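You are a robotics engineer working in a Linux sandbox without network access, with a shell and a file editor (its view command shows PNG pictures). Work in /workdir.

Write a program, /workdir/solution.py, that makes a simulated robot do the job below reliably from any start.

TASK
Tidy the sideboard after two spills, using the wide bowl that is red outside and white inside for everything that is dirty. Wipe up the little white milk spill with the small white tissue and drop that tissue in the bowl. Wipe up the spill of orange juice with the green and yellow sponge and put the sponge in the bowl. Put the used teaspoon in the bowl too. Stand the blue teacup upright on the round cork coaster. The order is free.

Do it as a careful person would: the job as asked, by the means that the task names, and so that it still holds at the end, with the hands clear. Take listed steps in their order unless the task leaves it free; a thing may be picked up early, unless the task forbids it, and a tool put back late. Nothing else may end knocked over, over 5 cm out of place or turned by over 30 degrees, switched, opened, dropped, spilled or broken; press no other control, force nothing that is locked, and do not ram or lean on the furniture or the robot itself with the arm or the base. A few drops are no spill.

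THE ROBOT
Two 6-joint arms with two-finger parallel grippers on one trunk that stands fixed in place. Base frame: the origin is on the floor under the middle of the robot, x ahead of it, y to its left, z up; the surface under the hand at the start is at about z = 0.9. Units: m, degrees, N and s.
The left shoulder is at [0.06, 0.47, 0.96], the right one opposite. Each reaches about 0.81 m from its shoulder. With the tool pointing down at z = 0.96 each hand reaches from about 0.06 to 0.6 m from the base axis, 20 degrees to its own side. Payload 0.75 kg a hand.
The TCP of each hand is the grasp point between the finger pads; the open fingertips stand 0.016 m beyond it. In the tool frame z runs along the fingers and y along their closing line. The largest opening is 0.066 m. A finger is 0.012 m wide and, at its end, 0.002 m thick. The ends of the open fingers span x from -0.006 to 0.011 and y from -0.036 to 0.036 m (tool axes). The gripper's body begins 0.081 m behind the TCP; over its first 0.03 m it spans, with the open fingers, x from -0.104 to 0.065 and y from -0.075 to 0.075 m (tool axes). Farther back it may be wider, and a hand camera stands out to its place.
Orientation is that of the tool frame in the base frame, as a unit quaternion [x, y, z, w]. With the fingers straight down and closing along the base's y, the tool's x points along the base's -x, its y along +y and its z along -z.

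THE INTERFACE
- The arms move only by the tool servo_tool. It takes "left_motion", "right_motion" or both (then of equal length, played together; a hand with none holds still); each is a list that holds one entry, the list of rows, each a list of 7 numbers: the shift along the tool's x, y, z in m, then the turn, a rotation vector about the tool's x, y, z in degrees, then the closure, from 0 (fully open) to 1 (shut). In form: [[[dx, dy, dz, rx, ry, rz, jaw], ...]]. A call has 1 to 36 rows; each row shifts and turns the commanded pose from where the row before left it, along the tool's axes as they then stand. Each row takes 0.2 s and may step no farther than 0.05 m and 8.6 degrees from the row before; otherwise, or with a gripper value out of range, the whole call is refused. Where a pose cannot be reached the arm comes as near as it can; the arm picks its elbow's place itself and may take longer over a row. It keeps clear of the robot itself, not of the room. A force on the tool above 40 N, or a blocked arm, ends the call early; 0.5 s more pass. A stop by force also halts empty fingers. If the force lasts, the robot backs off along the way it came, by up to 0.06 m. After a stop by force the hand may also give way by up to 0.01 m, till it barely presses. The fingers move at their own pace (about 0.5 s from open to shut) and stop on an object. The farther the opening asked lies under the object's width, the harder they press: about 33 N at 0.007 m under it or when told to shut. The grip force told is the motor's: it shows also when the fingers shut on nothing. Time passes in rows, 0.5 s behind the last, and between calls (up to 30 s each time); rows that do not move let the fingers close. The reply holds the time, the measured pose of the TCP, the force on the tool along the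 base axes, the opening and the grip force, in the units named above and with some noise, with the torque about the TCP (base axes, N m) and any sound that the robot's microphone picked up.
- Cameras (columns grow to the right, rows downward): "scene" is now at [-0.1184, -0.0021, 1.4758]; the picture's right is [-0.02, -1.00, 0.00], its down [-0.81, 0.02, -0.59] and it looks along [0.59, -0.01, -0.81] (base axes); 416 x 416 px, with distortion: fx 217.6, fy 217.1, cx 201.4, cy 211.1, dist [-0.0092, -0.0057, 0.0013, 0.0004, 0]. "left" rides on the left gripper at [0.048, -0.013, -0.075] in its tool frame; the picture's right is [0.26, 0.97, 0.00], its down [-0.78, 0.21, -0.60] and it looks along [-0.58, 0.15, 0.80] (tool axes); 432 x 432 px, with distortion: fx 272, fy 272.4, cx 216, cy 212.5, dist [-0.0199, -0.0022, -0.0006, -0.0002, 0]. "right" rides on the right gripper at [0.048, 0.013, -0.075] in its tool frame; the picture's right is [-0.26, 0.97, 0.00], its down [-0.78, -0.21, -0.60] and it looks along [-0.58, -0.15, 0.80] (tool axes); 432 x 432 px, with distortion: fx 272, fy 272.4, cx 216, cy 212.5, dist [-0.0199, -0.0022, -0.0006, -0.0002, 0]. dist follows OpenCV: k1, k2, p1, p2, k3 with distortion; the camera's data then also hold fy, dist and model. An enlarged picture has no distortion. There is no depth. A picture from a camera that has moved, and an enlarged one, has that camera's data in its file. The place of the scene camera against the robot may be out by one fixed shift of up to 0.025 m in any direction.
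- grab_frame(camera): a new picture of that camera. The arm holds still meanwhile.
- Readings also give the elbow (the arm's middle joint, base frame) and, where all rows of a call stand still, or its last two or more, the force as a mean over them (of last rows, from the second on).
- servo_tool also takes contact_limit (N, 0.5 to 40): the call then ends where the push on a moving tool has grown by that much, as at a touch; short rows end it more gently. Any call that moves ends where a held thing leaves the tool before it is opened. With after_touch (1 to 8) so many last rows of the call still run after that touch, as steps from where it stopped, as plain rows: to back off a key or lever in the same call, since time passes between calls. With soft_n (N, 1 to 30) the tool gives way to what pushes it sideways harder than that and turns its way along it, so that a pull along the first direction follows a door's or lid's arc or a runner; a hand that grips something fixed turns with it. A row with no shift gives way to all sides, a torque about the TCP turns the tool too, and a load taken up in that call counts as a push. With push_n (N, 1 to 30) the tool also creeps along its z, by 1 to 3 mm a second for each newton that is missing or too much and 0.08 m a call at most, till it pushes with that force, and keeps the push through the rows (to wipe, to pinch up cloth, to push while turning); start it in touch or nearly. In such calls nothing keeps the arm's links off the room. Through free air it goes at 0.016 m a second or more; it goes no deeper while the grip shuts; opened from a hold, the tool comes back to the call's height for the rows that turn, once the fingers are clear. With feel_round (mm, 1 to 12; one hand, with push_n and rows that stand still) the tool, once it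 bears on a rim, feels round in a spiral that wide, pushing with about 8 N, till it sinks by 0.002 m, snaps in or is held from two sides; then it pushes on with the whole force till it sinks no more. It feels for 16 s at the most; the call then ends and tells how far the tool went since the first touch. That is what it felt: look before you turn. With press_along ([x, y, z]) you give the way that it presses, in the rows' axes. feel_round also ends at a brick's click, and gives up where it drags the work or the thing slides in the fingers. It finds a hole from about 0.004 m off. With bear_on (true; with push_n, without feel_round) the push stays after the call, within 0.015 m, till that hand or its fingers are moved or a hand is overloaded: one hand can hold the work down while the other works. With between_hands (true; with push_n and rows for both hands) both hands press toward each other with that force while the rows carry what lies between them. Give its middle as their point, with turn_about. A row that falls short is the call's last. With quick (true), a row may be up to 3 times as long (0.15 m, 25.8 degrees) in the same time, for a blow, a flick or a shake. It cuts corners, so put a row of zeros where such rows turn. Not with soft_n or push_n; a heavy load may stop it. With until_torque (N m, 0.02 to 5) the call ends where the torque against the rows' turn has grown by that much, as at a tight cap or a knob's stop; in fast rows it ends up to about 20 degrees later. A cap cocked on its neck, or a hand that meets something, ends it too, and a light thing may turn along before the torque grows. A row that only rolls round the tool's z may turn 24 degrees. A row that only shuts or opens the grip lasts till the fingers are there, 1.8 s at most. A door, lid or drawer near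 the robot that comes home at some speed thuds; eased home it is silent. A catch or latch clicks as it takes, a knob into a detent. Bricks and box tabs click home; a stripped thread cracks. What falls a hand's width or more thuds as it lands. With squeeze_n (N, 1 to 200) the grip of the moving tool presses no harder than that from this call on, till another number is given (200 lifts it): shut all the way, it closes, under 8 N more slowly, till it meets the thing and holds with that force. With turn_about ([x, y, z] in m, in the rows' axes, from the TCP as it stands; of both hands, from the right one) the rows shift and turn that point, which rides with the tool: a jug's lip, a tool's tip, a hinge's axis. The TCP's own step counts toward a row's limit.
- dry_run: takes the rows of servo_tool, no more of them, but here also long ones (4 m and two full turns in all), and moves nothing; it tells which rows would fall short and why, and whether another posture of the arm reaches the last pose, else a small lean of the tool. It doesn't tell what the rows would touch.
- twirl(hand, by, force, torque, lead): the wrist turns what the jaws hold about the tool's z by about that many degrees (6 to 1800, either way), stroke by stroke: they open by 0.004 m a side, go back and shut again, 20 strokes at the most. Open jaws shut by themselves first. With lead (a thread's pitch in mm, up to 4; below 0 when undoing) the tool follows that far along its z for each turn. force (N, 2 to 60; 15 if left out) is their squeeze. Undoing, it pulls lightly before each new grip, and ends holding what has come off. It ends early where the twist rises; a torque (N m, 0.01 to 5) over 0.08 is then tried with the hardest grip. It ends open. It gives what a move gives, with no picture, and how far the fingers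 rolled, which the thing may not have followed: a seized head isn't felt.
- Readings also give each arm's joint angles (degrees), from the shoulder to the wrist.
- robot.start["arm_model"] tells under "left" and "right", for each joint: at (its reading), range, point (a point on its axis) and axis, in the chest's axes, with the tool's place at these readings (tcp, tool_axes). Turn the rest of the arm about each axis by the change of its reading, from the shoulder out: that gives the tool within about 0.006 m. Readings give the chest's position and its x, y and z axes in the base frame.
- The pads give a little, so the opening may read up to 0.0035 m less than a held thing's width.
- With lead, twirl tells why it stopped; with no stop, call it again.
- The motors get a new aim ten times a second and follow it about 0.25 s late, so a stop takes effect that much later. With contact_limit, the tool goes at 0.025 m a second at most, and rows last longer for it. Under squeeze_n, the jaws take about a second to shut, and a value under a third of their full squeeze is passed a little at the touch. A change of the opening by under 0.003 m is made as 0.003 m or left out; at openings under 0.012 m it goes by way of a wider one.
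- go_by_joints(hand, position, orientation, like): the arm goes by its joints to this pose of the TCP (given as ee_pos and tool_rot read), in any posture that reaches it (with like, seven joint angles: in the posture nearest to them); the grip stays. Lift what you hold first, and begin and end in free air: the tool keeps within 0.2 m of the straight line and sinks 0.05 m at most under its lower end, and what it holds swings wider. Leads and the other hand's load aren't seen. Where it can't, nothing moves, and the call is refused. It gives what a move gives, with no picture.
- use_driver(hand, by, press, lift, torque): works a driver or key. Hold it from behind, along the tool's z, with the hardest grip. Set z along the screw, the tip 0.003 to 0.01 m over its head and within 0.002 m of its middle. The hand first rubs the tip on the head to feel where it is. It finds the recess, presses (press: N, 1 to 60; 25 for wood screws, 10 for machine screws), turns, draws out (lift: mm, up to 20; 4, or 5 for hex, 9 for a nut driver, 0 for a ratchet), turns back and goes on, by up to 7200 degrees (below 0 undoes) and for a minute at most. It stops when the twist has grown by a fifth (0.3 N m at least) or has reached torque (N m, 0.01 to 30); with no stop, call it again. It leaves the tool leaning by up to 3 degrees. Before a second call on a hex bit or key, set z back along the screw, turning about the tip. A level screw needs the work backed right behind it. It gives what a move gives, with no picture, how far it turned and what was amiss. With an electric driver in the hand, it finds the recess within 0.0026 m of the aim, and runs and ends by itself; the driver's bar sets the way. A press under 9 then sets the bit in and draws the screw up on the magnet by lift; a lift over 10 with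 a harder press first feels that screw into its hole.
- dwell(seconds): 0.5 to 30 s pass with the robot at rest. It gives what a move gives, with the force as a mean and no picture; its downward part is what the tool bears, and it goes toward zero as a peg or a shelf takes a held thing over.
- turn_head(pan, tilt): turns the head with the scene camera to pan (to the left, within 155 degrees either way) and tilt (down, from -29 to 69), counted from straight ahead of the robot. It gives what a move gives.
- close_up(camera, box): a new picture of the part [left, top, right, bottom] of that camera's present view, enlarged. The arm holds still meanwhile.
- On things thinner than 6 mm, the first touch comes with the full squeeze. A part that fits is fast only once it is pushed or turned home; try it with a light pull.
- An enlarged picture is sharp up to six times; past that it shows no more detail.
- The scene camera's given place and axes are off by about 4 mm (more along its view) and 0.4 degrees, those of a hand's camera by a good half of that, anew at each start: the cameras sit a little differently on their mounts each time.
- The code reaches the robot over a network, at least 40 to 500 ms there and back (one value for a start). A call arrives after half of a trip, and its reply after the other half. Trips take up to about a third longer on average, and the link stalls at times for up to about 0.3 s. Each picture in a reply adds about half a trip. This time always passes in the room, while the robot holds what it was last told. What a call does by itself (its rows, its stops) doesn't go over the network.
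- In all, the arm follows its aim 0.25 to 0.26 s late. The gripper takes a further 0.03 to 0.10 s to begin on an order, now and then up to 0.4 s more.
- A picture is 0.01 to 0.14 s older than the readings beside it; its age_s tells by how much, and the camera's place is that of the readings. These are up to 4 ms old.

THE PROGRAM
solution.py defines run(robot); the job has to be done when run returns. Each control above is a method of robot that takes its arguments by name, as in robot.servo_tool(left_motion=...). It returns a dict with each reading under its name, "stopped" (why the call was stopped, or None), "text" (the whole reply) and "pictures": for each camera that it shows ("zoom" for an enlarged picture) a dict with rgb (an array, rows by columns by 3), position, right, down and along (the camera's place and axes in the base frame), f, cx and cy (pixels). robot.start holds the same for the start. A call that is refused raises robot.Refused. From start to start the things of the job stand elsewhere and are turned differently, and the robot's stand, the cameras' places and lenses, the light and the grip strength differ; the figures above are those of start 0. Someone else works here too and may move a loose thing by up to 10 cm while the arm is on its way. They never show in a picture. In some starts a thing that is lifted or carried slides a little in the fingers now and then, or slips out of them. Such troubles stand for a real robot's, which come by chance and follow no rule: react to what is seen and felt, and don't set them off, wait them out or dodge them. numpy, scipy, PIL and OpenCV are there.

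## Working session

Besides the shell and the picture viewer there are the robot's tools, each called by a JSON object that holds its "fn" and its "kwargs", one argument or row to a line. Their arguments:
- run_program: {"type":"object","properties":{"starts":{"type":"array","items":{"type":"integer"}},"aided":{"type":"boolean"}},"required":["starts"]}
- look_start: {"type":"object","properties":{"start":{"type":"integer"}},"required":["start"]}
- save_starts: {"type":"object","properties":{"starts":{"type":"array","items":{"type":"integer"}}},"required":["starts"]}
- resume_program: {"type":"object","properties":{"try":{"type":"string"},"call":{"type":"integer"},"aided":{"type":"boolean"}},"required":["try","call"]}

Start 0 reads:
time: 0.0
left_ee_pos: [0.2572, 0.1352, 1.1715]
left_tool_rot: [0.0, 1.0, 0.005, -0.002]
left_wrist_force: [0.4, 0.0, 1.1]
left_moment: [0.07, -0.02, -0.03]
left_opening: 0.066
left_gripper_force: 0.1
left_joint angles: [59.5, 12.0, 0.0, 52.3, -0.1, 116.4, 59.4]
left_elbow: [0.121, 0.3659, 1.2411]
right_ee_pos: [0.3006, -0.4701, 1.1581]
right_tool_rot: [-0.001, 1.0, 0.0, -0.003]
right_wrist_force: [0.3, 0.4, 0.0]
right_moment: [0.01, 0.01, 0.0]
right_opening: 0.066
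right_gripper_force: 0.1
right_joint angles: [0.0, -19.2, 0.0, 90.8, 0.0, 108.9, -0.2]
right_elbow: [0.017, -0.4701, 1.2629]
chest position: [-0.0002, -0.0001, 0.96]
chest axes: [[1.0, 0.0, 0.0], [0.0, 1.0, 0.0], [0.0, 0.0, 1.0]]
head pan, tilt: [-1.3, 53.9]
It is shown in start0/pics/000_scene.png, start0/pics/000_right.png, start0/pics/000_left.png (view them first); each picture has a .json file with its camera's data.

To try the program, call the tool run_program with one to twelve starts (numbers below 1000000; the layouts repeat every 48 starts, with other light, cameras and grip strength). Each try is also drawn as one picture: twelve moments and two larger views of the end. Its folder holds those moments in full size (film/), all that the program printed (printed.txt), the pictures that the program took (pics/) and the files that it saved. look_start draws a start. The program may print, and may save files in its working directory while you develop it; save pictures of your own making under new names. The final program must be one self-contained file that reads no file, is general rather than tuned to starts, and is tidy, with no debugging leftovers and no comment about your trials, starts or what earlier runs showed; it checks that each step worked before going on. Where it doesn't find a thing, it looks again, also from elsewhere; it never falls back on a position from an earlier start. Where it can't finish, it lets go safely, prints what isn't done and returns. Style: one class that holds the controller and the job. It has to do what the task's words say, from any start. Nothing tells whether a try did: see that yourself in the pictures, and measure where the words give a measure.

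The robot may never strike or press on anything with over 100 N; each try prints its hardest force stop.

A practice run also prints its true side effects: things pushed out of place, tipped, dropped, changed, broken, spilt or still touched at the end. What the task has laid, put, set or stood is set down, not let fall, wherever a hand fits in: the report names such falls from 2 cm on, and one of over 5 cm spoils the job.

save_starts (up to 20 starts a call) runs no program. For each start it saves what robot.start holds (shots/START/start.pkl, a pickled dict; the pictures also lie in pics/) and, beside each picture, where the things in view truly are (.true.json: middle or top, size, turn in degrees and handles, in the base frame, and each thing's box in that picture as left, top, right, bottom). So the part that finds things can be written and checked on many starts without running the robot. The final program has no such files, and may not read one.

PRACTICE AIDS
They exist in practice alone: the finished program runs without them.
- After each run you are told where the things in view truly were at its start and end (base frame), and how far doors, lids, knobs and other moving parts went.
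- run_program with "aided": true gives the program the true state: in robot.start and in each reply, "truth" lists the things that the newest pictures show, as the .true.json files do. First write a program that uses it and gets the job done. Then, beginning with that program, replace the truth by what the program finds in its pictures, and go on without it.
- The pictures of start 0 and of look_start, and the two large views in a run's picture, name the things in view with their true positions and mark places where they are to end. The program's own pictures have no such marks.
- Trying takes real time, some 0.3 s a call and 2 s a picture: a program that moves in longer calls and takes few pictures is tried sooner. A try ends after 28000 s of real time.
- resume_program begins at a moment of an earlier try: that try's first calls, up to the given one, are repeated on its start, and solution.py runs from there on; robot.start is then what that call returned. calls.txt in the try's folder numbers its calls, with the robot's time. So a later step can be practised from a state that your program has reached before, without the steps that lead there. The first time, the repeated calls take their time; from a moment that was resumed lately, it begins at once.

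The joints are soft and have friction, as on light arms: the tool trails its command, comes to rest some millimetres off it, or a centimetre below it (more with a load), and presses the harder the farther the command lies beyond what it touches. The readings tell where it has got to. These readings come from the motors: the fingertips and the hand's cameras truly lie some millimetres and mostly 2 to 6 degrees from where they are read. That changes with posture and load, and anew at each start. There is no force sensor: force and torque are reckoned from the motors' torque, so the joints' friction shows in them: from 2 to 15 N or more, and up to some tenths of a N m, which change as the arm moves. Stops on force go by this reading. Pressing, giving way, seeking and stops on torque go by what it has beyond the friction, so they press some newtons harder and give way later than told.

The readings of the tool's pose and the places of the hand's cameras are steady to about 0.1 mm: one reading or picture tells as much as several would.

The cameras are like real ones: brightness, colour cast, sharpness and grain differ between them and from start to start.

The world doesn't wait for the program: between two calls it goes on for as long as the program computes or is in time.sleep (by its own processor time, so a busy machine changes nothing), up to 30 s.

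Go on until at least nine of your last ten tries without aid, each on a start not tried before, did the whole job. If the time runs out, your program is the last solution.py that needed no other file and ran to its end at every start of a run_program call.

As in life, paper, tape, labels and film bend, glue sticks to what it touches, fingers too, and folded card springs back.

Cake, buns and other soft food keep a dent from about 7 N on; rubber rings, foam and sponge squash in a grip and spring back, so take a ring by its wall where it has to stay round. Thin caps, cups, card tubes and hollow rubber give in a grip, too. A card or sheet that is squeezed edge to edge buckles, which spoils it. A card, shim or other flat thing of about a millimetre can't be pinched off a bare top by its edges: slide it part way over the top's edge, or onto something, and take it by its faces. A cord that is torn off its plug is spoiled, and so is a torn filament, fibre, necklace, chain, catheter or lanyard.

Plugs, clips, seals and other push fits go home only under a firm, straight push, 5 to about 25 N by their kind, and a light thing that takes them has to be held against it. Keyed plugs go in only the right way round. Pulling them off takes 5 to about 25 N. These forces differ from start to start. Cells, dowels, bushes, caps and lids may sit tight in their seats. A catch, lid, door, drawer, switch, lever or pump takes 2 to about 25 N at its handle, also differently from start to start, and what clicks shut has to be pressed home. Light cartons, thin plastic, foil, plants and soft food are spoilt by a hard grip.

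```bash
cd /workdir; ls -laR . | head -50; cat start0/pics/*.json; nproc; free -g; python -c "import cv2, scipy, numpy, sys; print(cv2.__version__, scipy.__version__, numpy.__version__, sys.version)"; pip list 2>/dev/null
```

```text
.:
total 16
drwxr-xr-x  4 agent agent 4096 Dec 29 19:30 .
drwxr-xr-x 22 root  root  4096 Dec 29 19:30 ..
drwxr-xr-x  2 agent agent 4096 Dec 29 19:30 pics
drwxr-xr-x  3 agent agent 4096 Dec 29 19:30 start0

./pics:
total 8
drwxr-xr-x 2 agent agent 4096 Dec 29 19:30 .
drwxr-xr-x 4 agent agent 4096 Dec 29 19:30 ..

./start0:
total 12
drwxr-xr-x 3 agent agent 4096 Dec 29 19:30 .
drwxr-xr-x 4 agent agent 4096 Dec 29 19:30 ..
drwxr-xr-x 2 agent agent 4096 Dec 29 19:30 pics

./start0/pics:
total 744
drwxr-xr-x 2 agent agent   4096 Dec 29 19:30 .
drwxr-xr-x 3 agent agent   4096 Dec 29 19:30 ..
-rw-r--r-- 1 agent agent    277 Jan  1  1970 000_left.json
-rw-r--r-- 1 agent agent 262881 Jan  1  1970 000_left.png
-rw-r--r-- 1 agent agent    281 Jan  1  1970 000_right.json
-rw-r--r-- 1 agent agent 212050 Jan  1  1970 000_right.png
-rw-r--r-- 1 agent agent    280 Jan  1  1970 000_scene.json
-rw-r--r-- 1 agent agent 258262 Jan  1  1970 000_scene.png
{"position": [0.21, 0.1216, 1.2466], "right": [-0.2557, 0.9667, 0.0112], "down": [0.7785, 0.1991, 0.5952], "along": [0.5732, 0.1609, -0.8035], "f": 272.0, "cx": 216.0, "cy": 212.5, "fy": 272.4, "dist": [-0.0199, -0.0022, -0.0006, -0.0002, 0], "model": "radial", "age_s": 0.037}{"position": [0.2537, -0.4583, 1.2337], "right": [0.2537, 0.9672, -0.0019], "down": [0.7804, -0.2035, 0.5912], "along": [0.5715, -0.1515, -0.8065], "f": 272.0, "cx": 216.0, "cy": 212.5, "fy": 272.4, "dist": [-0.0199, -0.0022, -0.0006, -0.0002, 0], "model": "radial", "age_s": 0.02}{"position": [-0.1184, -0.0021, 1.4758], "right": [-0.0229,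 -0.9997, 0.0], "down": [-0.8076, 0.0185, -0.5894], "along": [0.5892, -0.0135, -0.8078], "f": 217.6, "cx": 201.4, "cy": 211.1, "fy": 217.1, "dist": [-0.0092, -0.0057, 0.0013, 0.0004, 0], "model": "radial", "age_s": 0.036}2
               total        used        free      shared  buff/cache   available
Mem:               3           0           3           0           0           3
Swap:              0           0           0
4.12.0 1.16.1 2.3.5 3.13.15 (main, Aug  5 2026, 12:25:43) [GCC 15.3.0]
```

View /workdir/start0/pics/000_scene.png

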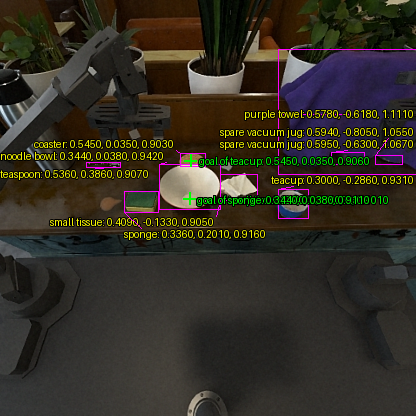

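View /workdir/start0/pics/000_right.png

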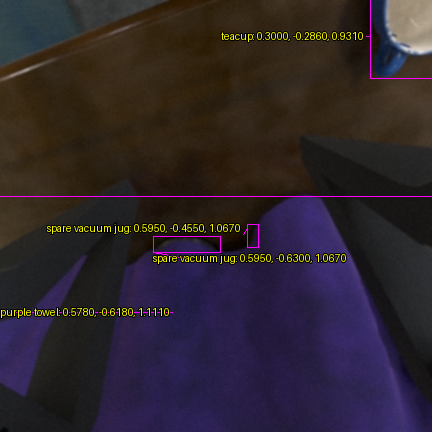

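View /workdir/start0/pics/000_left.png

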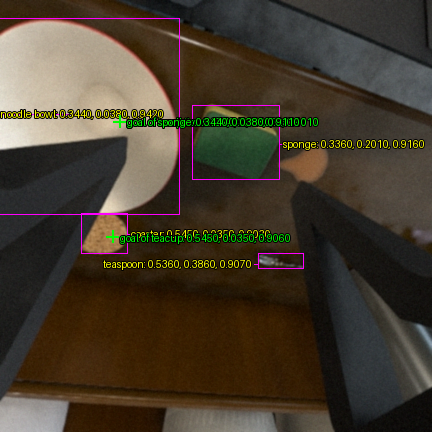

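{"fn": "save_starts", "kwargs": {
  "starts": [0,1,2,3,4,5,6,7,8,9,10,11,12,13,14,15,16,17,18,19]
}}

```text
shots/0: start.pkl, pics/000_scene.true.json, pics/000_right.true.json, pics/000_left.true.json
shots/1: start.pkl, pics/000_scene.true.json, pics/000_right.true.json, pics/000_left.true.json
shots/2: start.pkl, pics/000_scene.true.json, pics/000_right.true.json, pics/000_left.true.json
shots/3: start.pkl, pics/000_scene.true.json, pics/000_right.true.json, pics/000_left.true.json
shots/4: start.pkl, pics/000_scene.true.json, pics/000_right.true.json, pics/000_left.true.json
shots/5: start.pkl, pics/000_scene.true.json, pics/000_right.true.json, pics/000_left.true.json
shots/6: start.pkl, pics/000_scene.true.json, pics/000_right.true.json, pics/000_left.true.json
shots/7: start.pkl, pics/000_scene.true.json, pics/000_right.true.json, pics/000_left.true.json
shots/8: start.pkl, pics/000_scene.true.json, pics/000_right.true.json, pics/000_left.true.json
shots/9: start.pkl, pics/000_scene.true.json, pics/000_right.true.json, pics/000_left.true.json
shots/10: start.pkl, pics/000_scene.true.json, pics/000_right.true.json, pics/000_left.true.json
shots/11: start.pkl, pics/000_scene.true.json, pics/000_right.true.json, pics/000_left.true.json
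shots/12: start.pkl, pics/000_scene.true.json, pics/000_right.true.json, pics/000_left.true.json
shots/13: start.pkl, pics/000_scene.true.json, pics/000_right.true.json, pics/000_left.true.json
shots/14: start.pkl, pics/000_scene.true.json, pics/000_right.true.json, pics/000_left.true.json
shots/15: start.pkl, pics/000_scene.true.json, pics/000_right.true.json, pics/000_left.true.json
shots/16: start.pkl, pics/000_scene.true.json, pics/000_right.true.json, pics/000_left.true.json
shots/17: start.pkl, pics/000_scene.true.json, pics/000_right.true.json, pics/000_left.true.json
shots/18: start.pkl, pics/000_scene.true.json, pics/000_right.true.json, pics/000_left.true.json
shots/19: start.pkl, pics/000_scene.true.json, pics/000_right.true.json, pics/000_left.true.json
```

{"fn": "look_start", "kwargs": {
  "start": 1
}}

```text
time: 0.0
left_ee_pos: [0.2863, 0.21, 1.1718]
left_tool_rot: [0.0, 1.0, 0.004, -0.003]
left_wrist_force: [0.6, 0.1, 0.2]
left_moment: [-0.05, -0.05, 0.04]
left_opening: 0.0659
left_gripper_force: 0.0
left_joint angles: [49.0, 1.9, 0.0, 65.8, 0.0, 112.9, 48.9]
left_elbow: [0.1059, 0.4178, 1.2582]
right_ee_pos: [0.3003, -0.4703, 1.1583]
right_tool_rot: [-0.001, 1.0, 0.001, -0.003]
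right_wrist_force: [0.5, -0.2, -0.3]
right_moment: [0.01, -0.07, 0.01]
right_opening: 0.0659
right_gripper_force: 0.0
right_joint angles: [-0.1, -19.3, 0.0, 90.7, 0.1, 108.9, -0.2]
right_elbow: [0.0171, -0.47, 1.2631]
chest position: [-0.0002, 0.0001, 0.9599]
chest axes: [[1.0, 0.0, 0.0], [0.0, 1.0, 0.0], [0.0, 0.0, 1.0]]
head pan, tilt: [2.2, 48.5]
pictures: runs/002_start1/pics/000_scene.png, runs/002_start1/pics/000_right.png, runs/002_start1/pics/000_left.png
```

{"fn": "save_starts", "kwargs": {
  "starts": [20,21,22,23,24,25,26,27,28,29,30,31,32,33,34,35,36,37,38,39]
}}

```text
shots/20: start.pkl, pics/000_scene.true.json, pics/000_right.true.json, pics/000_left.true.json
shots/21: start.pkl, pics/000_scene.true.json, pics/000_right.true.json, pics/000_left.true.json
shots/22: start.pkl, pics/000_scene.true.json, pics/000_right.true.json, pics/000_left.true.json
shots/23: start.pkl, pics/000_scene.true.json, pics/000_right.true.json, pics/000_left.true.json
shots/24: start.pkl, pics/000_scene.true.json, pics/000_right.true.json, pics/000_left.true.json
shots/25: start.pkl, pics/000_scene.true.json, pics/000_right.true.json, pics/000_left.true.json
shots/26: start.pkl, pics/000_scene.true.json, pics/000_right.true.json, pics/000_left.true.json
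shots/27: start.pkl, pics/000_scene.true.json, pics/000_right.true.json, pics/000_left.true.json
shots/28: start.pkl, pics/000_scene.true.json, pics/000_right.true.json, pics/000_left.true.json
shots/29: start.pkl, pics/000_scene.true.json, pics/000_right.true.json, pics/000_left.true.json
shots/30: start.pkl, pics/000_scene.true.json, pics/000_right.true.json, pics/000_left.true.json
shots/31: start.pkl, pics/000_scene.true.json, pics/000_right.true.json, pics/000_left.true.json
shots/32: start.pkl, pics/000_scene.true.json, pics/000_right.true.json, pics/000_left.true.json
shots/33: start.pkl, pics/000_scene.true.json, pics/000_right.true.json, pics/000_left.true.json
shots/34: start.pkl, pics/000_scene.true.json, pics/000_right.true.json, pics/000_left.true.json
shots/35: start.pkl, pics/000_scene.true.json, pics/000_right.true.json, pics/000_left.true.json
shots/36: start.pkl, pics/000_scene.true.json, pics/000_right.true.json, pics/000_left.true.json
shots/37: start.pkl, pics/000_scene.true.json, pics/000_right.true.json, pics/000_left.true.json
shots/38: start.pkl, pics/000_scene.true.json, pics/000_right.true.json, pics/000_left.true.json
shots/39: start.pkl, pics/000_scene.true.json, pics/000_right.true.json, pics/000_left.true.json
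```

```bash
cd /workdir; ls -R shots/0; cat shots/0/pics/000_scene.true.json; python -c "
import pickle
s=pickle.load(open('shots/0/start.pkl','rb'))
for k,v in s.items():
    if k=='pictures':
        for c,p in v.items(): print(c,{a:(b if a!='rgb' else b.shape) for a,b in p.items()})
    else: print(k,':',v)
"
```

```text
shots/0:
pics
start.pkl

shots/0/pics:
000_left.json
000_left.png
000_left.true.json
000_right.json
000_right.png
000_right.true.json
000_scene.json
000_scene.png
000_scene.true.json
{"time_s": 0.0, "things": [{"name": "small tissue", "centre": [0.409, -0.133, 0.905], "corners": [[0.475, -0.163, 0.906], [0.429, -0.067, 0.9], [0.348, -0.113, 0.9], [0.39, -0.201, 0.9]], "top_z": 0.917, "own_corners": [[0.348, -0.113, 0.9], [0.39, -0.201, 0.9], [0.475, -0.163, 0.906], [0.429, -0.067, 0.9]], "lies_open": 0.92, "box": [220, 174, 257, 200]}, {"name": "noodle bowl", "centre": [0.344, 0.038, 0.942], "size": [0.19, 0.187, 0.085], "yaw": 87.0, "tilt": 0, "foot_top_z": [0.9, 0.985], "box": [159, 164, 220, 209]}, {"name": "teaspoon", "centre": [0.536, 0.386, 0.907], "size": [0.14, 0.029, 0.014], "yaw": -96.0, "tilt": 0, "foot_top_z": [0.9, 0.914], "handles": [[0.538, 0.405, 0.907]], "box": [86, 162, 120, 167]}, {"name": "sponge", "centre": [0.336, 0.201, 0.916], "corners": [[0.37, 0.243, 0.917], [0.31, 0.248, 0.903], [0.303, 0.159, 0.903], [0.362, 0.154, 0.903]], "top_z": 0.932, "box": [124, 191, 158, 212]}, {"name": "teacup", "centre": [0.3, -0.286, 0.931], "size": [0.112, 0.086, 0.062], "yaw": -30.0, "tilt": 0, "foot_top_z": [0.9, 0.962], "handles": [[0.346, -0.312, 0.94]], "box": [278, 189, 308, 218]}, {"name": "coaster", "top": [0.545, 0.035, 0.906], "size": [0.08, 0.08], "yaw": -52.0}, {"name": "spare vacuum jug", "centre": [0.595, -0.455, 1.067], "size":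 [0.188, 0.128, 0.334], "yaw": 107.0, "tilt": 0, "foot_top_z": [0.9, 1.234], "handles": [[0.618, -0.53, 1.158]]}, {"name": "purple towel", "centre": [0.578, -0.618, 1.111], "corners": [[0.698, -0.983, 1.11], [0.686, -0.289, 1.101], [0.536, -0.302, 1.066], [0.48, -0.931, 0.906]], "top_z": 1.256, "own_corners": [[0.589, -0.356, 0.903], [0.48, -0.931, 0.906], [0.689, -0.972, 1.101], [0.701, -0.31, 1.101]], "lies_open": 0.24, "box": [278, 49, 425, 174]}, {"name": "spare vacuum jug", "centre": [0.595, -0.63, 1.067], "size": [0.188, 0.128, 0.334], "yaw": 107.0, "tilt": 0, "foot_top_z": [0.9, 1.234], "handles": [[0.618, -0.705, 1.158]], "box": [331, 152, 364, 164]}, {"name": "coaster", "centre": [0.545, 0.035, 0.903], "size": [0.1, 0.1, 0.006], "yaw": -52.0, "tilt": 0, "foot_top_z": [0.9, 0.906], "box": [180, 153, 205, 166]}, {"name": "spare vacuum jug", "centre": [0.594, -0.805, 1.055], "size": [0.188, 0.128, 0.31], "yaw": 107.0, "tilt": 0, "foot_top_z": [0.9, 1.21], "handles": [[0.617, -0.88, 1.134]], "box": [375, 155, 402, 164]}]}stopped : None
text : time: 0.0
left_ee_pos: [0.2572, 0.1352, 1.1715]
left_tool_rot: [0.0, 1.0, 0.005, -0.002]
left_wrist_force: [0.4, 0.0, 1.1]
left_moment: [0.07, -0.02, -0.03]
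left_opening: 0.066
left_gripper_force: 0.1
left_joint angles: [59.5, 12.0, 0.0, 52.3, -0.1, 116.4, 59.4]
left_elbow: [0.121, 0.3659, 1.2411]
right_ee_pos: [0.3006, -0.4701, 1.1581]
right_tool_rot: [-0.001, 1.0, 0.0, -0.003]
right_wrist_force: [0.3, 0.4, 0.0]
right_moment: [0.01, 0.01, 0.0]
right_opening: 0.066
right_gripper_force: 0.1
right_joint angles: [0.0, -19.2, 0.0, 90.8, 0.0, 108.9, -0.2]
right_elbow: [0.017, -0.4701, 1.2629]
chest position: [-0.0002, -0.0001, 0.96]
chest axes: [[1.0, 0.0, 0.0], [0.0, 1.0, 0.0], [0.0, 0.0, 1.0]]
head pan, tilt: [-1.3, 53.9]
time : 0.0
left_ee_pos : [0.2572, 0.1352, 1.1715]
left_tool_rot : [0.0, 1.0, 0.005, -0.002]
left_wrist_force : [0.4, 0.0, 1.1]
left_moment : [0.07, -0.02, -0.03]
left_opening : 0.066
left_gripper_force : 0.1
left_joint angles : [59.5, 12.0, 0.0, 52.3, -0.1, 116.4, 59.4]
left_elbow : [0.121, 0.3659, 1.2411]
right_ee_pos : [0.3006, -0.4701, 1.1581]
right_tool_rot : [-0.001, 1.0, 0.0, -0.003]
right_wrist_force : [0.3, 0.4, 0.0]
right_moment : [0.01, 0.01, 0.0]
right_opening : 0.066
right_gripper_force : 0.1
right_joint angles : [0.0, -19.2, 0.0, 90.8, 0.0, 108.9, -0.2]
right_elbow : [0.017, -0.4701, 1.2629]
chest position : [-0.0002, -0.0001, 0.96]
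chest axes : [[1.0, 0.0, 0.0], [0.0, 1.0, 0.0], [0.0, 0.0, 1.0]]
head pan, tilt : [-1.3, 53.9]
scene {'position': array([-0.1184, -0.0021,  1.4758]), 'right': array([-0.0229, -0.9997,  0.    ]), 'down': array([-0.8076,  0.0185, -0.5894]), 'along': array([ 0.5892, -0.0135, -0.8078]), 'f': 217.6, 'cx': 201.4, 'cy': 211.1, 'fy': 217.1, 'dist': array([-0.0092, -0.0057,  0.0013,  0.0004,  0.    ]), 'model': 'radial', 'age_s': 0.036, 'rgb': (416, 416, 3)}
right {'position': array([ 0.2537, -0.4583,  1.2337]), 'right': array([ 0.2537,  0.9672, -0.0019]), 'down': array([ 0.7804, -0.2035,  0.5912]), 'along': array([ 0.5715, -0.1515, -0.8065]), 'f': 272.0, 'cx': 216.0, 'cy': 212.5, 'fy': 272.4, 'dist': array([-0.0199, -0.0022, -0.0006, -0.0002,  0.    ]), 'model': 'radial', 'age_s': 0.02, 'rgb': (432, 432, 3)}
left {'position': array([0.21  , 0.1216, 1.2466]), 'right': array([-0.2557,  0.9667,  0.0112]), 'down': array([0.7785, 0.1991, 0.5952]), 'along': array([ 0.5732,  0.1609, -0.8035]), 'f': 272.0, 'cx': 216.0, 'cy': 212.5, 'fy': 272.4, 'dist': array([-0.0199, -0.0022, -0.0006, -0.0002,  0.    ]), 'model': 'radial', 'age_s': 0.037, 'rgb': (432, 432, 3)}
arm_model : {'left': {'at': [59.51, 12.01, 0.0, 52.26, -0.05, 116.37, 59.4], 'range': [[-175.0, 175.0], [-104.0, 70.0], [0.0, 0.0], [2.0, 178.0], [-175.0, 175.0], [-105.0, 126.0], [-175.0, 175.0]], 'point': [[0.06, 0.47, -0.048], [0.06, 0.47, 0.0], [0.06, 0.47, 0.0], [0.1212, 0.366, 0.281], [0.2126, 0.2108, 0.3679], [0.2583, 0.1331, 0.4113], [0.2578, 0.1342, 0.3066]], 'axis': [[0.0, 0.0, -1.0], [0.8617, 0.5074, 0.0], [0.0, 0.0, 0.0], [0.8617, 0.5074, 0.0], [-0.4571, 0.7763, -0.4342], [0.8615, 0.5077, 0.0008], [0.005, -0.01, 0.9999]], 'slides': [False, False, False, False, False, False, False], 'tcp': [0.2574, 0.1351, 0.2116], 'tool_axes':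 [[-1.0, 0.0008, 0.0042], [0.0008, 0.9999, 0.01], [-0.0042, 0.01, -0.9999]]}, 'right': {'at': [-0.02, -19.22, 0.0, 90.76, -0.01, 108.88, -0.17], 'range': [[-175.0, 175.0], [-104.0, 70.0], [0.0, 0.0], [2.0, 178.0], [-175.0, 175.0], [-105.0, 126.0], [-175.0, 175.0]], 'point': [[0.06, -0.47, -0.0481], [0.06, -0.47, 0.0], [0.06, -0.47, 0.0], [0.0175, -0.47, 0.3029], [0.2072, -0.4701, 0.3662], [0.302, -0.4701, 0.3979], [0.3013, -0.4701, 0.2931]], 'axis': [[0.0, 0.0, 1.0], [0.0004, 1.0, 0.0], [0.0, 0.0, 0.0], [0.0004, 1.0, 0.0], [0.9485, -0.0003, 0.3166], [0.0004, 1.0, -0.0002], [-0.0074, -0.0002, -1.0]], 'slides': [False, False, False, False, False, False, False], 'tcp': [0.3006, -0.4701, 0.1981], 'tool_axes': [[-1.0, -0.0017, 0.0066], [-0.0017, 1.0, -0.0002], [-0.0066, -0.0002, -1.0]]}}
```

```bash
cd /workdir; mkdir -p tools view; cat > tools/montage.py <<'E'
import sys, cv2, numpy as np
def montage(files, out, cols=3, scale=1.0, crop=None, labels=None):
    ims=[]
    for i,f in enumerate(files):
        im=cv2.imread(f) if isinstance(f,str) else f
        if crop: im=im[crop[1]:crop[3],crop[0]:crop[2]]
        im=cv2.resize(im,None,fx=scale,fy=scale,interpolation=cv2.INTER_CUBIC if scale>1 else cv2.INTER_AREA)
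        lab=labels[i] if labels else (f[-28:] if isinstance(f,str) else str(i))
        cv2.putText(im,lab,(3,12),cv2.FONT_HERSHEY_SIMPLEX,0.4,(0,255,255),1)
        ims.append(im)
    h=max(i.shape[0] for i in ims); w=max(i.shape[1] for i in ims)
    rows=(len(ims)+cols-1)//cols
    M=np.zeros((rows*h,cols*w,3),np.uint8)
    for k,im in enumerate(ims):
        r,c=divmod(k,cols); M[r*h:r*h+im.shape[0],c*w:c*w+im.shape[1]]=im
    cv2.imwrite(out,M)
if __name__=='__main__':
    montage(sys.argv[4:],sys.argv[1],int(sys.argv[2]),float(sys.argv[3]))
E
python -c "
import sys; sys.path.insert(0,'tools')
from montage import montage
montage([f'shots/{i}/pics/000_scene.png' for i in range(8)],'view/a.png',2,2.0,(0,60,416,270))
"
python - <<'E'
import json
for i in range(40):
    t=json.load(open(f'/workdir/shots/{i}/pics/000_scene.true.json'))['things']
    d={}
    for x in t:
        if 'centre' in x: d.setdefault(x['name'],x)
    s=f'{i:2d} '
    for n in ['noodle bowl','small tissue','sponge','teaspoon','teacup','coaster']:
        x=d.pop(n,None)
        s+= f"{n[-6:]} {x['centre'][0]:.2f},{x['centre'][1]:5.2f},{x['centre'][2]:.3f} {x.get('yaw',0):4.0f}|" if x else f'{n[-6:]} none                  |'
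    print(s, list(d))
E
```

```text
 0 e bowl 0.34, 0.04,0.942   87|tissue 0.41,-0.13,0.905    0|sponge 0.34, 0.20,0.916    0|aspoon 0.54, 0.39,0.907  -96|teacup 0.30,-0.29,0.931  -30|oaster 0.55, 0.04,0.903  -52| ['spare vacuum jug', 'purple towel']
 1 e bowl 0.42, 0.09,0.942  -90|tissue 0.46,-0.08,0.905    0|sponge 0.35, 0.26,0.916    0|aspoon 0.57, 0.37,0.907  -53|teacup 0.40,-0.24,0.931  -31|oaster none                  | ['purple towel', 'spare vacuum jug']
 2 e bowl 0.37, 0.09,0.942  -90|tissue 0.41,-0.08,0.905    0|sponge 0.28, 0.25,0.916    0|aspoon 0.42, 0.25,0.907 -159|teacup 0.32,-0.21,0.931  -16|oaster 0.61, 0.16,0.903  -77| ['purple towel', 'spare vacuum jug']
 3 e bowl 0.32, 0.10,0.942   96|tissue 0.41,-0.08,0.905    0|sponge 0.31, 0.27,0.916    0|aspoon 0.47, 0.27,0.907   85|teacup 0.40,-0.24,0.931  -74|oaster 0.57, 0.14,0.903   74| ['purple towel', 'spare vacuum jug']
 4 e bowl 0.41, 0.12,0.942  179|tissue 0.41,-0.08,0.905    0|sponge 0.29, 0.28,0.916    0|aspoon 0.51, 0.41,0.907  180|teacup 0.35,-0.22,0.931   48|oaster 0.60, 0.21,0.903  -72| ['purple towel', 'spare vacuum jug']
 5 e bowl 0.31,-0.10,0.942   -1|tissue 0.41,-0.28,0.905    0|sponge 0.30, 0.05,0.916    0|aspoon 0.48, 0.17,0.907 -111|teacup 0.29,-0.32,0.931  -98|oaster 0.58,-0.06,0.903   98| ['water jug lid', 'water jug', 'centre drawer']
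 6 e bowl 0.37, 0.19,0.942  -90|tissue 0.41, 0.02,0.905    0|sponge 0.34, 0.37,0.916    0|aspoon 0.55, 0.35,0.907  -26|teacup 0.33,-0.14,0.931 -165|oaster 0.57, 0.19,0.903  -96| ['purple towel', 'spare vacuum jug', 'towel end drawer']
 7 e bowl 0.42, 0.09,0.942  -90|tissue 0.46,-0.08,0.905    0|sponge 0.33, 0.26,0.916    0|aspoon 0.51, 0.30,0.907  108|teacup 0.38,-0.23,0.931   34|oaster none                  | ['purple towel', 'spare vacuum jug']
 8 e bowl 0.37, 0.09,0.942  -90|tissue 0.41,-0.08,0.905    0|sponge 0.35, 0.26,0.916    0|aspoon 0.44, 0.45,0.907  -84|teacup 0.35,-0.23,0.931 -119|oaster 0.60, 0.11,0.903   95| ['purple towel', 'spare vacuum jug']
 9 e bowl 0.36, 0.09,0.942 -177|tissue 0.41,-0.08,0.905    0|sponge 0.32, 0.26,0.916    0|aspoon 0.50, 0.25,0.907  167|teacup 0.31,-0.23,0.931   -7|oaster 0.60, 0.09,0.903   22| ['purple towel', 'spare vacuum jug']
10 e bowl 0.38, 0.08,0.942  180|tissue 0.41,-0.08,0.905    0|sponge 0.34, 0.25,0.916    0|aspoon 0.54, 0.27,0.907  165|teacup 0.33,-0.24,0.931  -37|oaster 0.58, 0.16,0.903 -170| ['purple towel', 'spare vacuum jug']
11 e bowl 0.37, 0.09,0.942  -90|tissue 0.41,-0.08,0.905    0|sponge 0.32, 0.24,0.916    0|aspoon 0.49, 0.37,0.907  -55|teacup 0.28,-0.16,0.931  -87|oaster 0.58, 0.22,0.903   42| ['purple towel', 'spare vacuum jug']
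12 e bowl 0.37, 0.04,0.942  -90|tissue 0.41,-0.13,0.905    0|sponge 0.34, 0.21,0.916    0|aspoon 0.57, 0.35,0.907  -98|teacup 0.28,-0.15,0.931   97|oaster 0.56, 0.07,0.903 -112| ['spare vacuum jug', 'purple towel']
13 e bowl 0.37,-0.01,0.942  -90|tissue 0.41,-0.18,0.905    0|sponge 0.30, 0.14,0.916    0|aspoon 0.58, 0.25,0.907  -51|teacup 0.31,-0.33,0.931 -109|oaster 0.60, 0.10,0.903 -177| ['centre drawer']
14 e bowl 0.37, 0.09,0.942  -90|tissue 0.41,-0.08,0.905    0|sponge 0.41, 0.26,0.916    0|aspoon 0.47, 0.43,0.907  -89|teacup 0.30,-0.20,0.931  175|oaster 0.60, 0.11,0.903 -115| ['purple towel', 'spare vacuum jug', 'water jug']
15 e bowl 0.34, 0.09,0.942  -87|tissue 0.41,-0.08,0.905    0|sponge 0.34, 0.25,0.916    0|aspoon 0.53, 0.44,0.907  145|teacup 0.28,-0.12,0.931  -79|oaster 0.56, 0.22,0.903  111| ['purple towel', 'spare vacuum jug']
16 e bowl 0.37, 0.09,0.942  -90|tissue 0.41,-0.08,0.905    0|sponge 0.26, 0.26,0.916    0|aspoon 0.58, 0.38,0.907  130|teacup 0.35,-0.24,0.931  -77|oaster 0.55, 0.14,0.903   90| ['purple towel', 'spare vacuum jug', 'water jug lid', 'water jug']
17 e bowl 0.37, 0.14,0.942  -90|tissue 0.41,-0.03,0.905    0|sponge 0.35, 0.29,0.916    0|aspoon 0.53, 0.43,0.907  170|teacup 0.38,-0.18,0.931  -82|oaster 0.56, 0.18,0.903  121| ['purple towel', 'spare vacuum jug', 'towel end drawer']
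18 e bowl 0.33, 0.08,0.942   89|tissue 0.41,-0.08,0.905    0|sponge 0.29, 0.26,0.916    0|aspoon 0.49, 0.41,0.907   67|teacup 0.38,-0.23,0.931   13|oaster 0.53, 0.12,0.903  -33| ['purple towel', 'spare vacuum jug']
19 e bowl 0.35, 0.04,0.942  -95|tissue 0.41,-0.13,0.905    0|sponge 0.40, 0.21,0.916    0|aspoon 0.55, 0.35,0.907 -156|teacup 0.28,-0.19,0.931  -83|oaster 0.56, 0.12,0.903  101| ['spare vacuum jug', 'purple towel', 'water jug lid']
20 e bowl 0.37, 0.09,0.942  -90|tissue 0.41,-0.08,0.905    0|sponge 0.27, 0.24,0.916    0|aspoon 0.56, 0.36,0.907  -63|teacup 0.37,-0.23,0.931   29|oaster 0.57, 0.19,0.903  103| ['purple towel', 'spare vacuum jug']
21 e bowl 0.42, 0.04,0.942  -90|tissue 0.46,-0.13,0.905    0|sponge 0.44, 0.20,0.916    0|aspoon 0.59, 0.36,0.907   87|teacup 0.37,-0.28,0.931  -13|oaster 0.59, 0.09,0.903   87| ['spare vacuum jug', 'purple towel']
22 e bowl 0.37,-0.12,0.942  178|tissue 0.41,-0.28,0.905    0|sponge 0.32, 0.06,0.916    0|aspoon 0.57, 0.07,0.907   68|teacup 0.28,-0.39,0.931  113|oaster 0.54,-0.10,0.903  -94| ['water jug lid', 'water jug', 'centre drawer']
23 e bowl 0.31, 0.05,0.942  178|tissue 0.41,-0.13,0.905    0|sponge 0.34, 0.21,0.916    0|aspoon 0.54, 0.35,0.907  137|teacup 0.29,-0.28,0.931   98|oaster 0.59, 0.10,0.903   52| ['centre drawer']
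24 e bowl 0.37, 0.09,0.942  -90|tissue 0.41,-0.08,0.905    0|sponge 0.40, 0.25,0.916    0|aspoon 0.47, 0.40,0.907  160|teacup 0.29,-0.20,0.931  101|oaster 0.56, 0.13,0.903 -137| ['purple towel', 'spare vacuum jug', 'water jug']
25 e bowl 0.36, 0.19,0.942 -178|tissue 0.41, 0.02,0.905    0|sponge 0.34, 0.34,0.916    0|aspoon 0.55, 0.52,0.907  -45|teacup 0.28,-0.06,0.931   82|oaster 0.62, 0.24,0.903   84| ['purple towel', 'spare vacuum jug', 'water jug', 'towel end drawer']
26 e bowl 0.37, 0.04,0.942  -90|tissue 0.41,-0.13,0.905    0|sponge 0.30, 0.21,0.916    0|aspoon 0.58, 0.33,0.907   45|teacup 0.32,-0.27,0.931   15|oaster 0.59, 0.13,0.903   67| ['spare vacuum jug', 'purple towel']
27 e bowl 0.37,-0.01,0.942  -90|tissue 0.41,-0.18,0.905    0|sponge 0.44, 0.18,0.916    0|aspoon 0.47, 0.31,0.907 -176|teacup 0.28,-0.34,0.931  -37|oaster 0.58, 0.10,0.903   77| []
28 e bowl 0.37,-0.01,0.942  -90|tissue 0.41,-0.18,0.905    0|sponge 0.33, 0.15,0.916    0|aspoon 0.61, 0.24,0.907 -109|teacup 0.29,-0.33,0.931  -44|oaster 0.55, 0.05,0.903 -130| []
29 e bowl 0.37, 0.04,0.942  -90|tissue 0.41,-0.13,0.905    0|sponge 0.27, 0.20,0.916    0|aspoon 0.46, 0.20,0.907    4|teacup 0.37,-0.28,0.931  -37|oaster 0.53, 0.07,0.903    2| ['centre drawer']
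30 e bowl 0.37, 0.09,0.942  -90|tissue 0.41,-0.08,0.905    0|sponge 0.30, 0.24,0.916    0|aspoon 0.58, 0.28,0.907   18|teacup 0.36,-0.23,0.931  -34|oaster 0.57, 0.09,0.903  111| ['purple towel', 'spare vacuum jug']
31 e bowl 0.37, 0.19,0.942  -90|tissue 0.41, 0.02,0.905    0|sponge 0.33, 0.35,0.916    0|aspoon 0.59, 0.41,0.907  -23|teacup 0.27,-0.11,0.931 -176|oaster 0.61, 0.24,0.903 -171| ['purple towel', 'spare vacuum jug', 'water jug', 'towel end drawer']
32 e bowl 0.39, 0.09,0.942   -3|tissue 0.46,-0.08,0.905    0|sponge 0.43, 0.24,0.916    0|aspoon 0.64, 0.25,0.907 -114|teacup 0.36,-0.23,0.931 -146|oaster 0.60, 0.08,0.903  -63| ['purple towel', 'spare vacuum jug']
33 e bowl 0.37, 0.04,0.942  -90|tissue 0.41,-0.13,0.905    0|sponge 0.31, 0.20,0.916    0|aspoon 0.54, 0.37,0.907   59|teacup 0.29,-0.26,0.931    3|oaster 0.56, 0.18,0.903  -75| ['spare vacuum jug', 'purple towel']
34 e bowl 0.37,-0.01,0.942  -90|tissue 0.41,-0.18,0.905    0|sponge 0.29, 0.16,0.916    0|aspoon 0.56, 0.24,0.907  -46|teacup 0.32,-0.32,0.931  -92|oaster 0.55,-0.03,0.903   99| []
35 e bowl 0.35, 0.09,0.942   92|tissue 0.41,-0.08,0.905    0|sponge 0.31, 0.26,0.916    0|aspoon 0.50, 0.36,0.907   90|teacup 0.28,-0.22,0.931  -70|oaster 0.56, 0.12,0.903  -79| ['purple towel', 'spare vacuum jug']
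36 e bowl 0.37,-0.11,0.942  -90|tissue 0.41,-0.28,0.905    0|sponge 0.38, 0.04,0.916    0|aspoon 0.60, 0.16,0.907   -8|teacup 0.40,-0.42,0.931  -82|oaster 0.60,-0.12,0.903  -26| ['water jug lid', 'water jug', 'centre drawer']
37 e bowl 0.35, 0.19,0.942  -91|tissue 0.41, 0.02,0.905    0|sponge 0.29, 0.35,0.916    0|aspoon 0.55, 0.34,0.907   13|teacup 0.34,-0.14,0.931  -86|oaster 0.59, 0.22,0.903   68| ['purple towel', 'spare vacuum jug', 'towel end drawer']
38 e bowl 0.37,-0.01,0.942  -90|tissue 0.41,-0.18,0.905    0|sponge 0.29, 0.17,0.916    0|aspoon 0.47, 0.17,0.907   95|teacup 0.39,-0.32,0.931  -88|oaster 0.60, 0.10,0.903   63| []
39 e bowl 0.37, 0.09,0.942  -90|tissue 0.41,-0.08,0.905    0|sponge 0.28, 0.25,0.916    0|aspoon 0.48, 0.37,0.907 -148|teacup 0.33,-0.24,0.931  -36|oaster 0.58, 0.22,0.903  -38| ['purple towel', 'spare vacuum jug']
```

View /workdir/view/a.png

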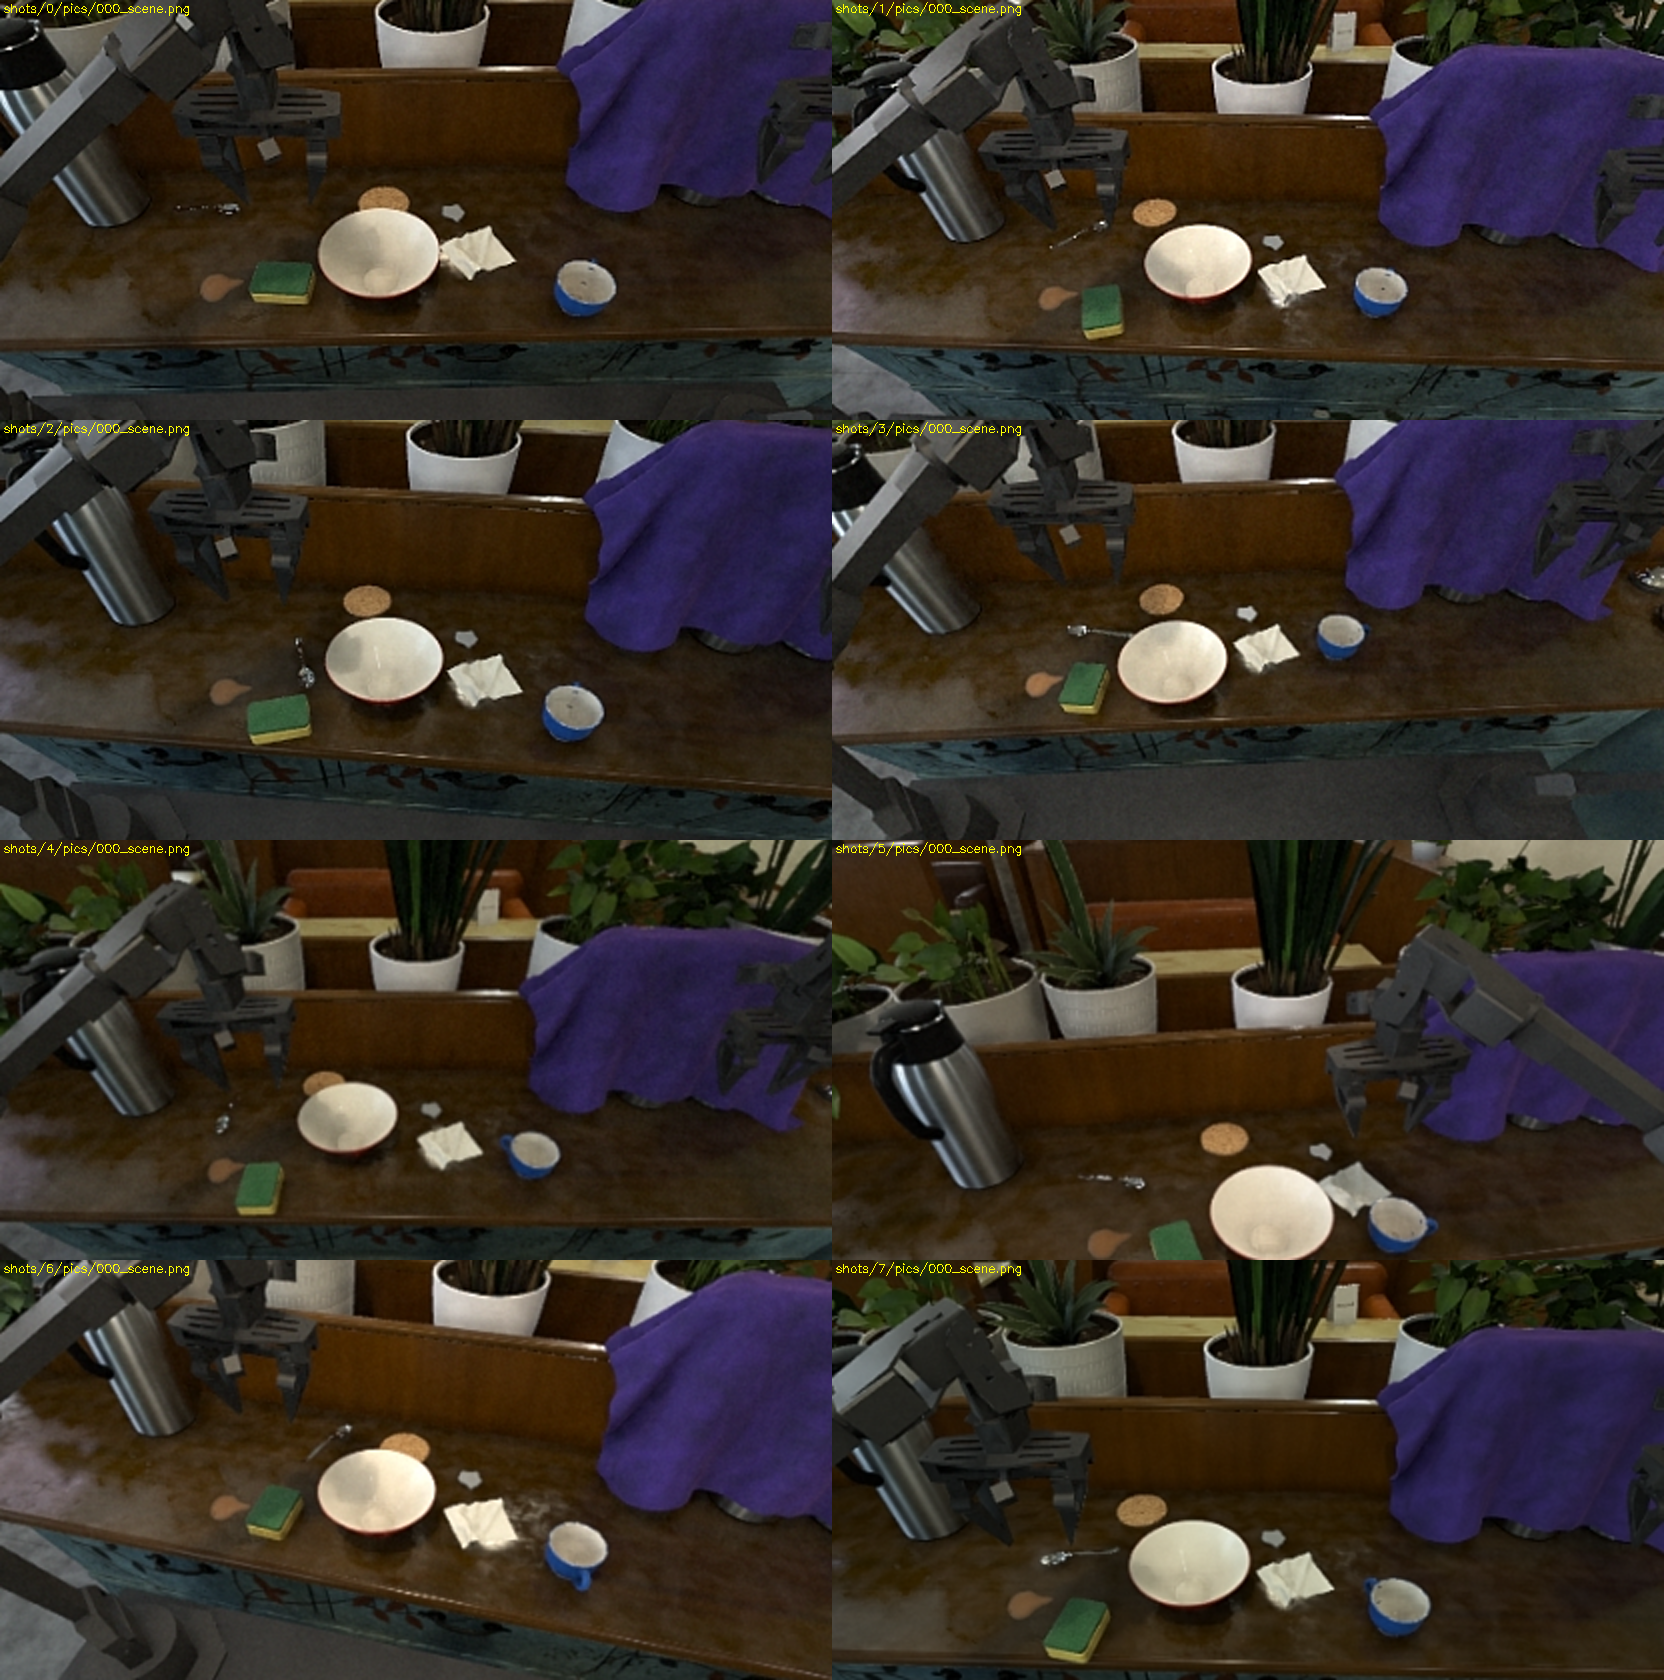

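```bash
cd /workdir; cat > solution.py <<'E'
import numpy as np, os, sys, time
def proj(p, X):
    d=np.array(X)-p['position']
    x,y,z=d@p['right'],d@p['down'],d@p['along']
    return p['cx']+p['f']*x/z, p['cy']+p['f']*y/z
def show(r):
    print({k:(v if k not in('pictures','text','truth') else (list(v) if k=='pictures' else '..')) for k,v in r.items()})
    for c,p in r.get('pictures',{}).items(): print(c,{a:(b if a!='rgb' else b.shape) for a,b in p.items()})
def run(robot):
    print(os.getcwd(), sys.version, [a for a in dir(robot) if not a.startswith('_')])
    s=robot.start
    print(s['truth'])
    p=s['pictures']['scene']
    for X,h in [((0.3,-0.286,0.93),35),((0.45,-0.13,0.9),35),((0.33,0.25,0.9),35),((0.536,0.386,0.9),35),((0.4,0.04,0.93),45),((0.42,0.04,0.9),120)]:
        u,v=proj(p,X)
        r=robot.close_up(camera='scene',box=[int(u-h),int(v-h),int(u+h),int(v+h)])
    show(r); print(r['text'])
    r=robot.dry_run(left_motion=[[[-0.4,0,0.2,0,0,0,0]]]); show(r); print(r['text'])
    r=robot.servo_tool(left_motion=[[[0,0.04,0,0,0,0,0]]*3]); show(r); print(r['text'])
    r=robot.servo_tool(left_motion=[[[0,0,0,0,0,0,1]]*3]); show(r)
    r=robot.dwell(seconds=0.5); show(r)
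    r=robot.turn_head(pan=20,tilt=45); show(r)
    r=robot.grab_frame(camera='left'); show(r)
E
```

```text
(no output)
```

{"fn": "run_program", "kwargs": {
  "starts": [0],
  "aided": true
}}

```text
start 0: the program ran to its end; ended at 11 s after 12 calls; force stops 0; side effects: sponge was laid on the spill, not wiped over it; picture: runs/004_start0/film.png
truly, at the start (base frame, m): small tissue middle [0.409, -0.133, 0.905], its own corners [[0.348, -0.113, 0.9], [0.39, -0.201, 0.9], [0.475, -0.163, 0.906], [0.429, -0.067, 0.9]], 92% lying open; noodle bowl middle [0.344, 0.038, 0.942], turned 87.0 degrees; teaspoon middle [0.536, 0.386, 0.907], turned -96.0 degrees; sponge middle [0.336, 0.201, 0.916]; teacup middle [0.3, -0.286, 0.931], turned -30.0 degrees; coaster top [0.545, 0.035, 0.906], turned -52.0 degrees; spare vacuum jug middle [0.595, -0.455, 1.067], turned 107.0 degrees; purple towel middle [0.578, -0.618, 1.111], its own corners [[0.589, -0.356, 0.903], [0.48, -0.931, 0.906], [0.689, -0.972, 1.101], [0.701, -0.31, 1.101]], 24% lying open; spare vacuum jug middle [0.595, -0.63, 1.067], turned 107.0 degrees; coaster middle [0.545, 0.035, 0.903], turned -52.0 degrees; spare vacuum jug middle [0.594, -0.805, 1.055], turned 107.0 degrees
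truly, at the end (base frame, m): small tissue middle [0.409, -0.133, 0.905], its own corners [[0.348, -0.113, 0.9], [0.39, -0.201, 0.9], [0.475, -0.163, 0.906], [0.429, -0.067, 0.9]], 92% lying open; noodle bowl middle [0.344, 0.038, 0.942], turned 87.0 degrees; teaspoon middle [0.536, 0.386, 0.907], turned -96.0 degrees; sponge middle [0.336, 0.201, 0.916]; teacup middle [0.3, -0.286, 0.931], turned -30.0 degrees; coaster top [0.545, 0.035, 0.906], turned -52.0 degrees; spare vacuum jug middle [0.595, -0.455, 1.067], turned 107.0 degrees; purple towel middle [0.578, -0.618, 1.111], its own corners [[0.589, -0.356, 0.903], [0.48, -0.931, 0.906], [0.689, -0.972, 1.101], [0.701, -0.31, 1.101]], 24% lying open; spare vacuum jug middle [0.595, -0.63, 1.067], turned 107.0 degrees; water jug lid middle [0.552, 0.57, 1.226], turned to -0.0 degrees (shut 0.0, open 80.0); water jug middle [0.532, 0.574, 1.058], turned -11.0 degrees; coaster middle [0.545, 0.035, 0.903], turned -52.0 degrees
truly, parts that move: water jug lid turns from 0 (shut) to 80 (open) degrees: -0 at the start, -0 to -0 on the way, -0 at the end
0181, -0.4701, 1.2631], "left joints allow a turn about the tool's z of": [220.0, -120.0], 'chest position': [-0.0002, -0.0001, 0.96], 'chest axes': [[1.0, 0.0, 0.0], [0.0, 1.0, 0.0], [0.0, 0.0, 1.0]], 'head pan, tilt': [-1.3, 53.9], 'truth': '..', 'pictures': []}
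{'stopped': None, 'text': '..', 'time': 8.2, 'left_ee_pos': [0.2575, 0.2535, 1.1692], 'left_tool_rot': [-0.001, 1.0, 0.008, -0.007], 'left_wrist_force': [3.4, -5.9, 2.4], 'left_mean force': [4.23, -5.47, 2.29], 'left_moment': [-0.18, -0.16, 0.01], 'left_opening': 0.0, 'left_gripper_force': 24.5, 'left_joint angles': [47.7, -8.3, 0.0, 78.1, 0.0, 111.4, 47.7], 'left_elbow': [0.0709, 0.4579, 1.2649], 'right_ee_pos': [0.3005, -0.4701, 1.1581], 'right_tool_rot': [-0.001, 1.0, 0.0, -0.003], 'right_wrist_force': [-0.1, 0.3, -0.5], 'right_mean force': [-0.15, -0.01, -0.98], 'right_moment': [0.04, -0.13, 0.03], 'right_opening': 0.066, 'right_gripper_force': 0.1, 'right_joint angles': [0.0, -19.2, 0.0, 90.8, 0.0, 108.9, -0.2], 'right_elbow': [0.0181, -0.4701, 1.2631], 'chest position': [-0.0002, -0.0001, 0.96], 'chest axes': [[1.0, 0.0, 0.0], [0.0, 1.0, 0.0], [0.0, 0.0, 1.0]], 'head pan, tilt': [-1.3, 53.9], 'truth': '..', 'pictures': []}
{'stopped': None, 'text': '..', 'time': 9.8, 'left_ee_pos': [0.2576, 0.2534, 1.1692], 'left_tool_rot': [-0.001, 1.0, 0.007, -0.006], 'left_wrist_force': [8.3, -10.6, 11.3], 'left_moment': [0.29, 0.26, 0.02], 'left_opening': 0.0, 'left_gripper_force': 24.8, 'left_joint angles': [47.7, -8.3, 0.0, 78.2, 0.0, 111.3, 47.7], 'left_elbow': [0.07, 0.4589, 1.265], 'right_ee_pos': [0.3005, -0.4701, 1.1581], 'right_tool_rot': [-0.001, 1.0, 0.0, -0.003], 'right_wrist_force': [-1.2, -0.3, -0.9], 'right_moment': [0.01, -0.14, -0.02], 'right_opening': 0.066, 'right_gripper_force': 0.1, 'right_joint angles': [0.0, -19.2, 0.0, 90.7, 0.0, 108.9, -0.2], 'right_elbow': [0.0181, -0.4701, 1.2631], 'chest position': [-0.0002, -0.0001, 0.96], 'chest axes': [[1.0, 0.0, 0.0], [0.0, 1.0, 0.0], [0.0, 0.0, 1.0]], 'head pan, tilt': [19.9, 45.0], 'truth': '..', 'pictures': []}
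{'stopped': None, 'text': '..', 'taken': '', 'truth': '..', 'pictures': ['left']}
left {'position': array([0.2107, 0.2393, 1.2441]), 'right': array([-0.2574,  0.9662,  0.017 ]), 'down': array([0.7828, 0.1982, 0.5899]), 'along': array([ 0.5666,  0.1651, -0.8073]), 'f': 272.0, 'cx': 216.0, 'cy': 212.5, 'fy': 272.4, 'dist': array([-0.0199, -0.0022, -0.0006, -0.0002,  0.    ]), 'model': 'radial', 'age_s': 0.05, 'rgb': (432, 432, 3)}
```

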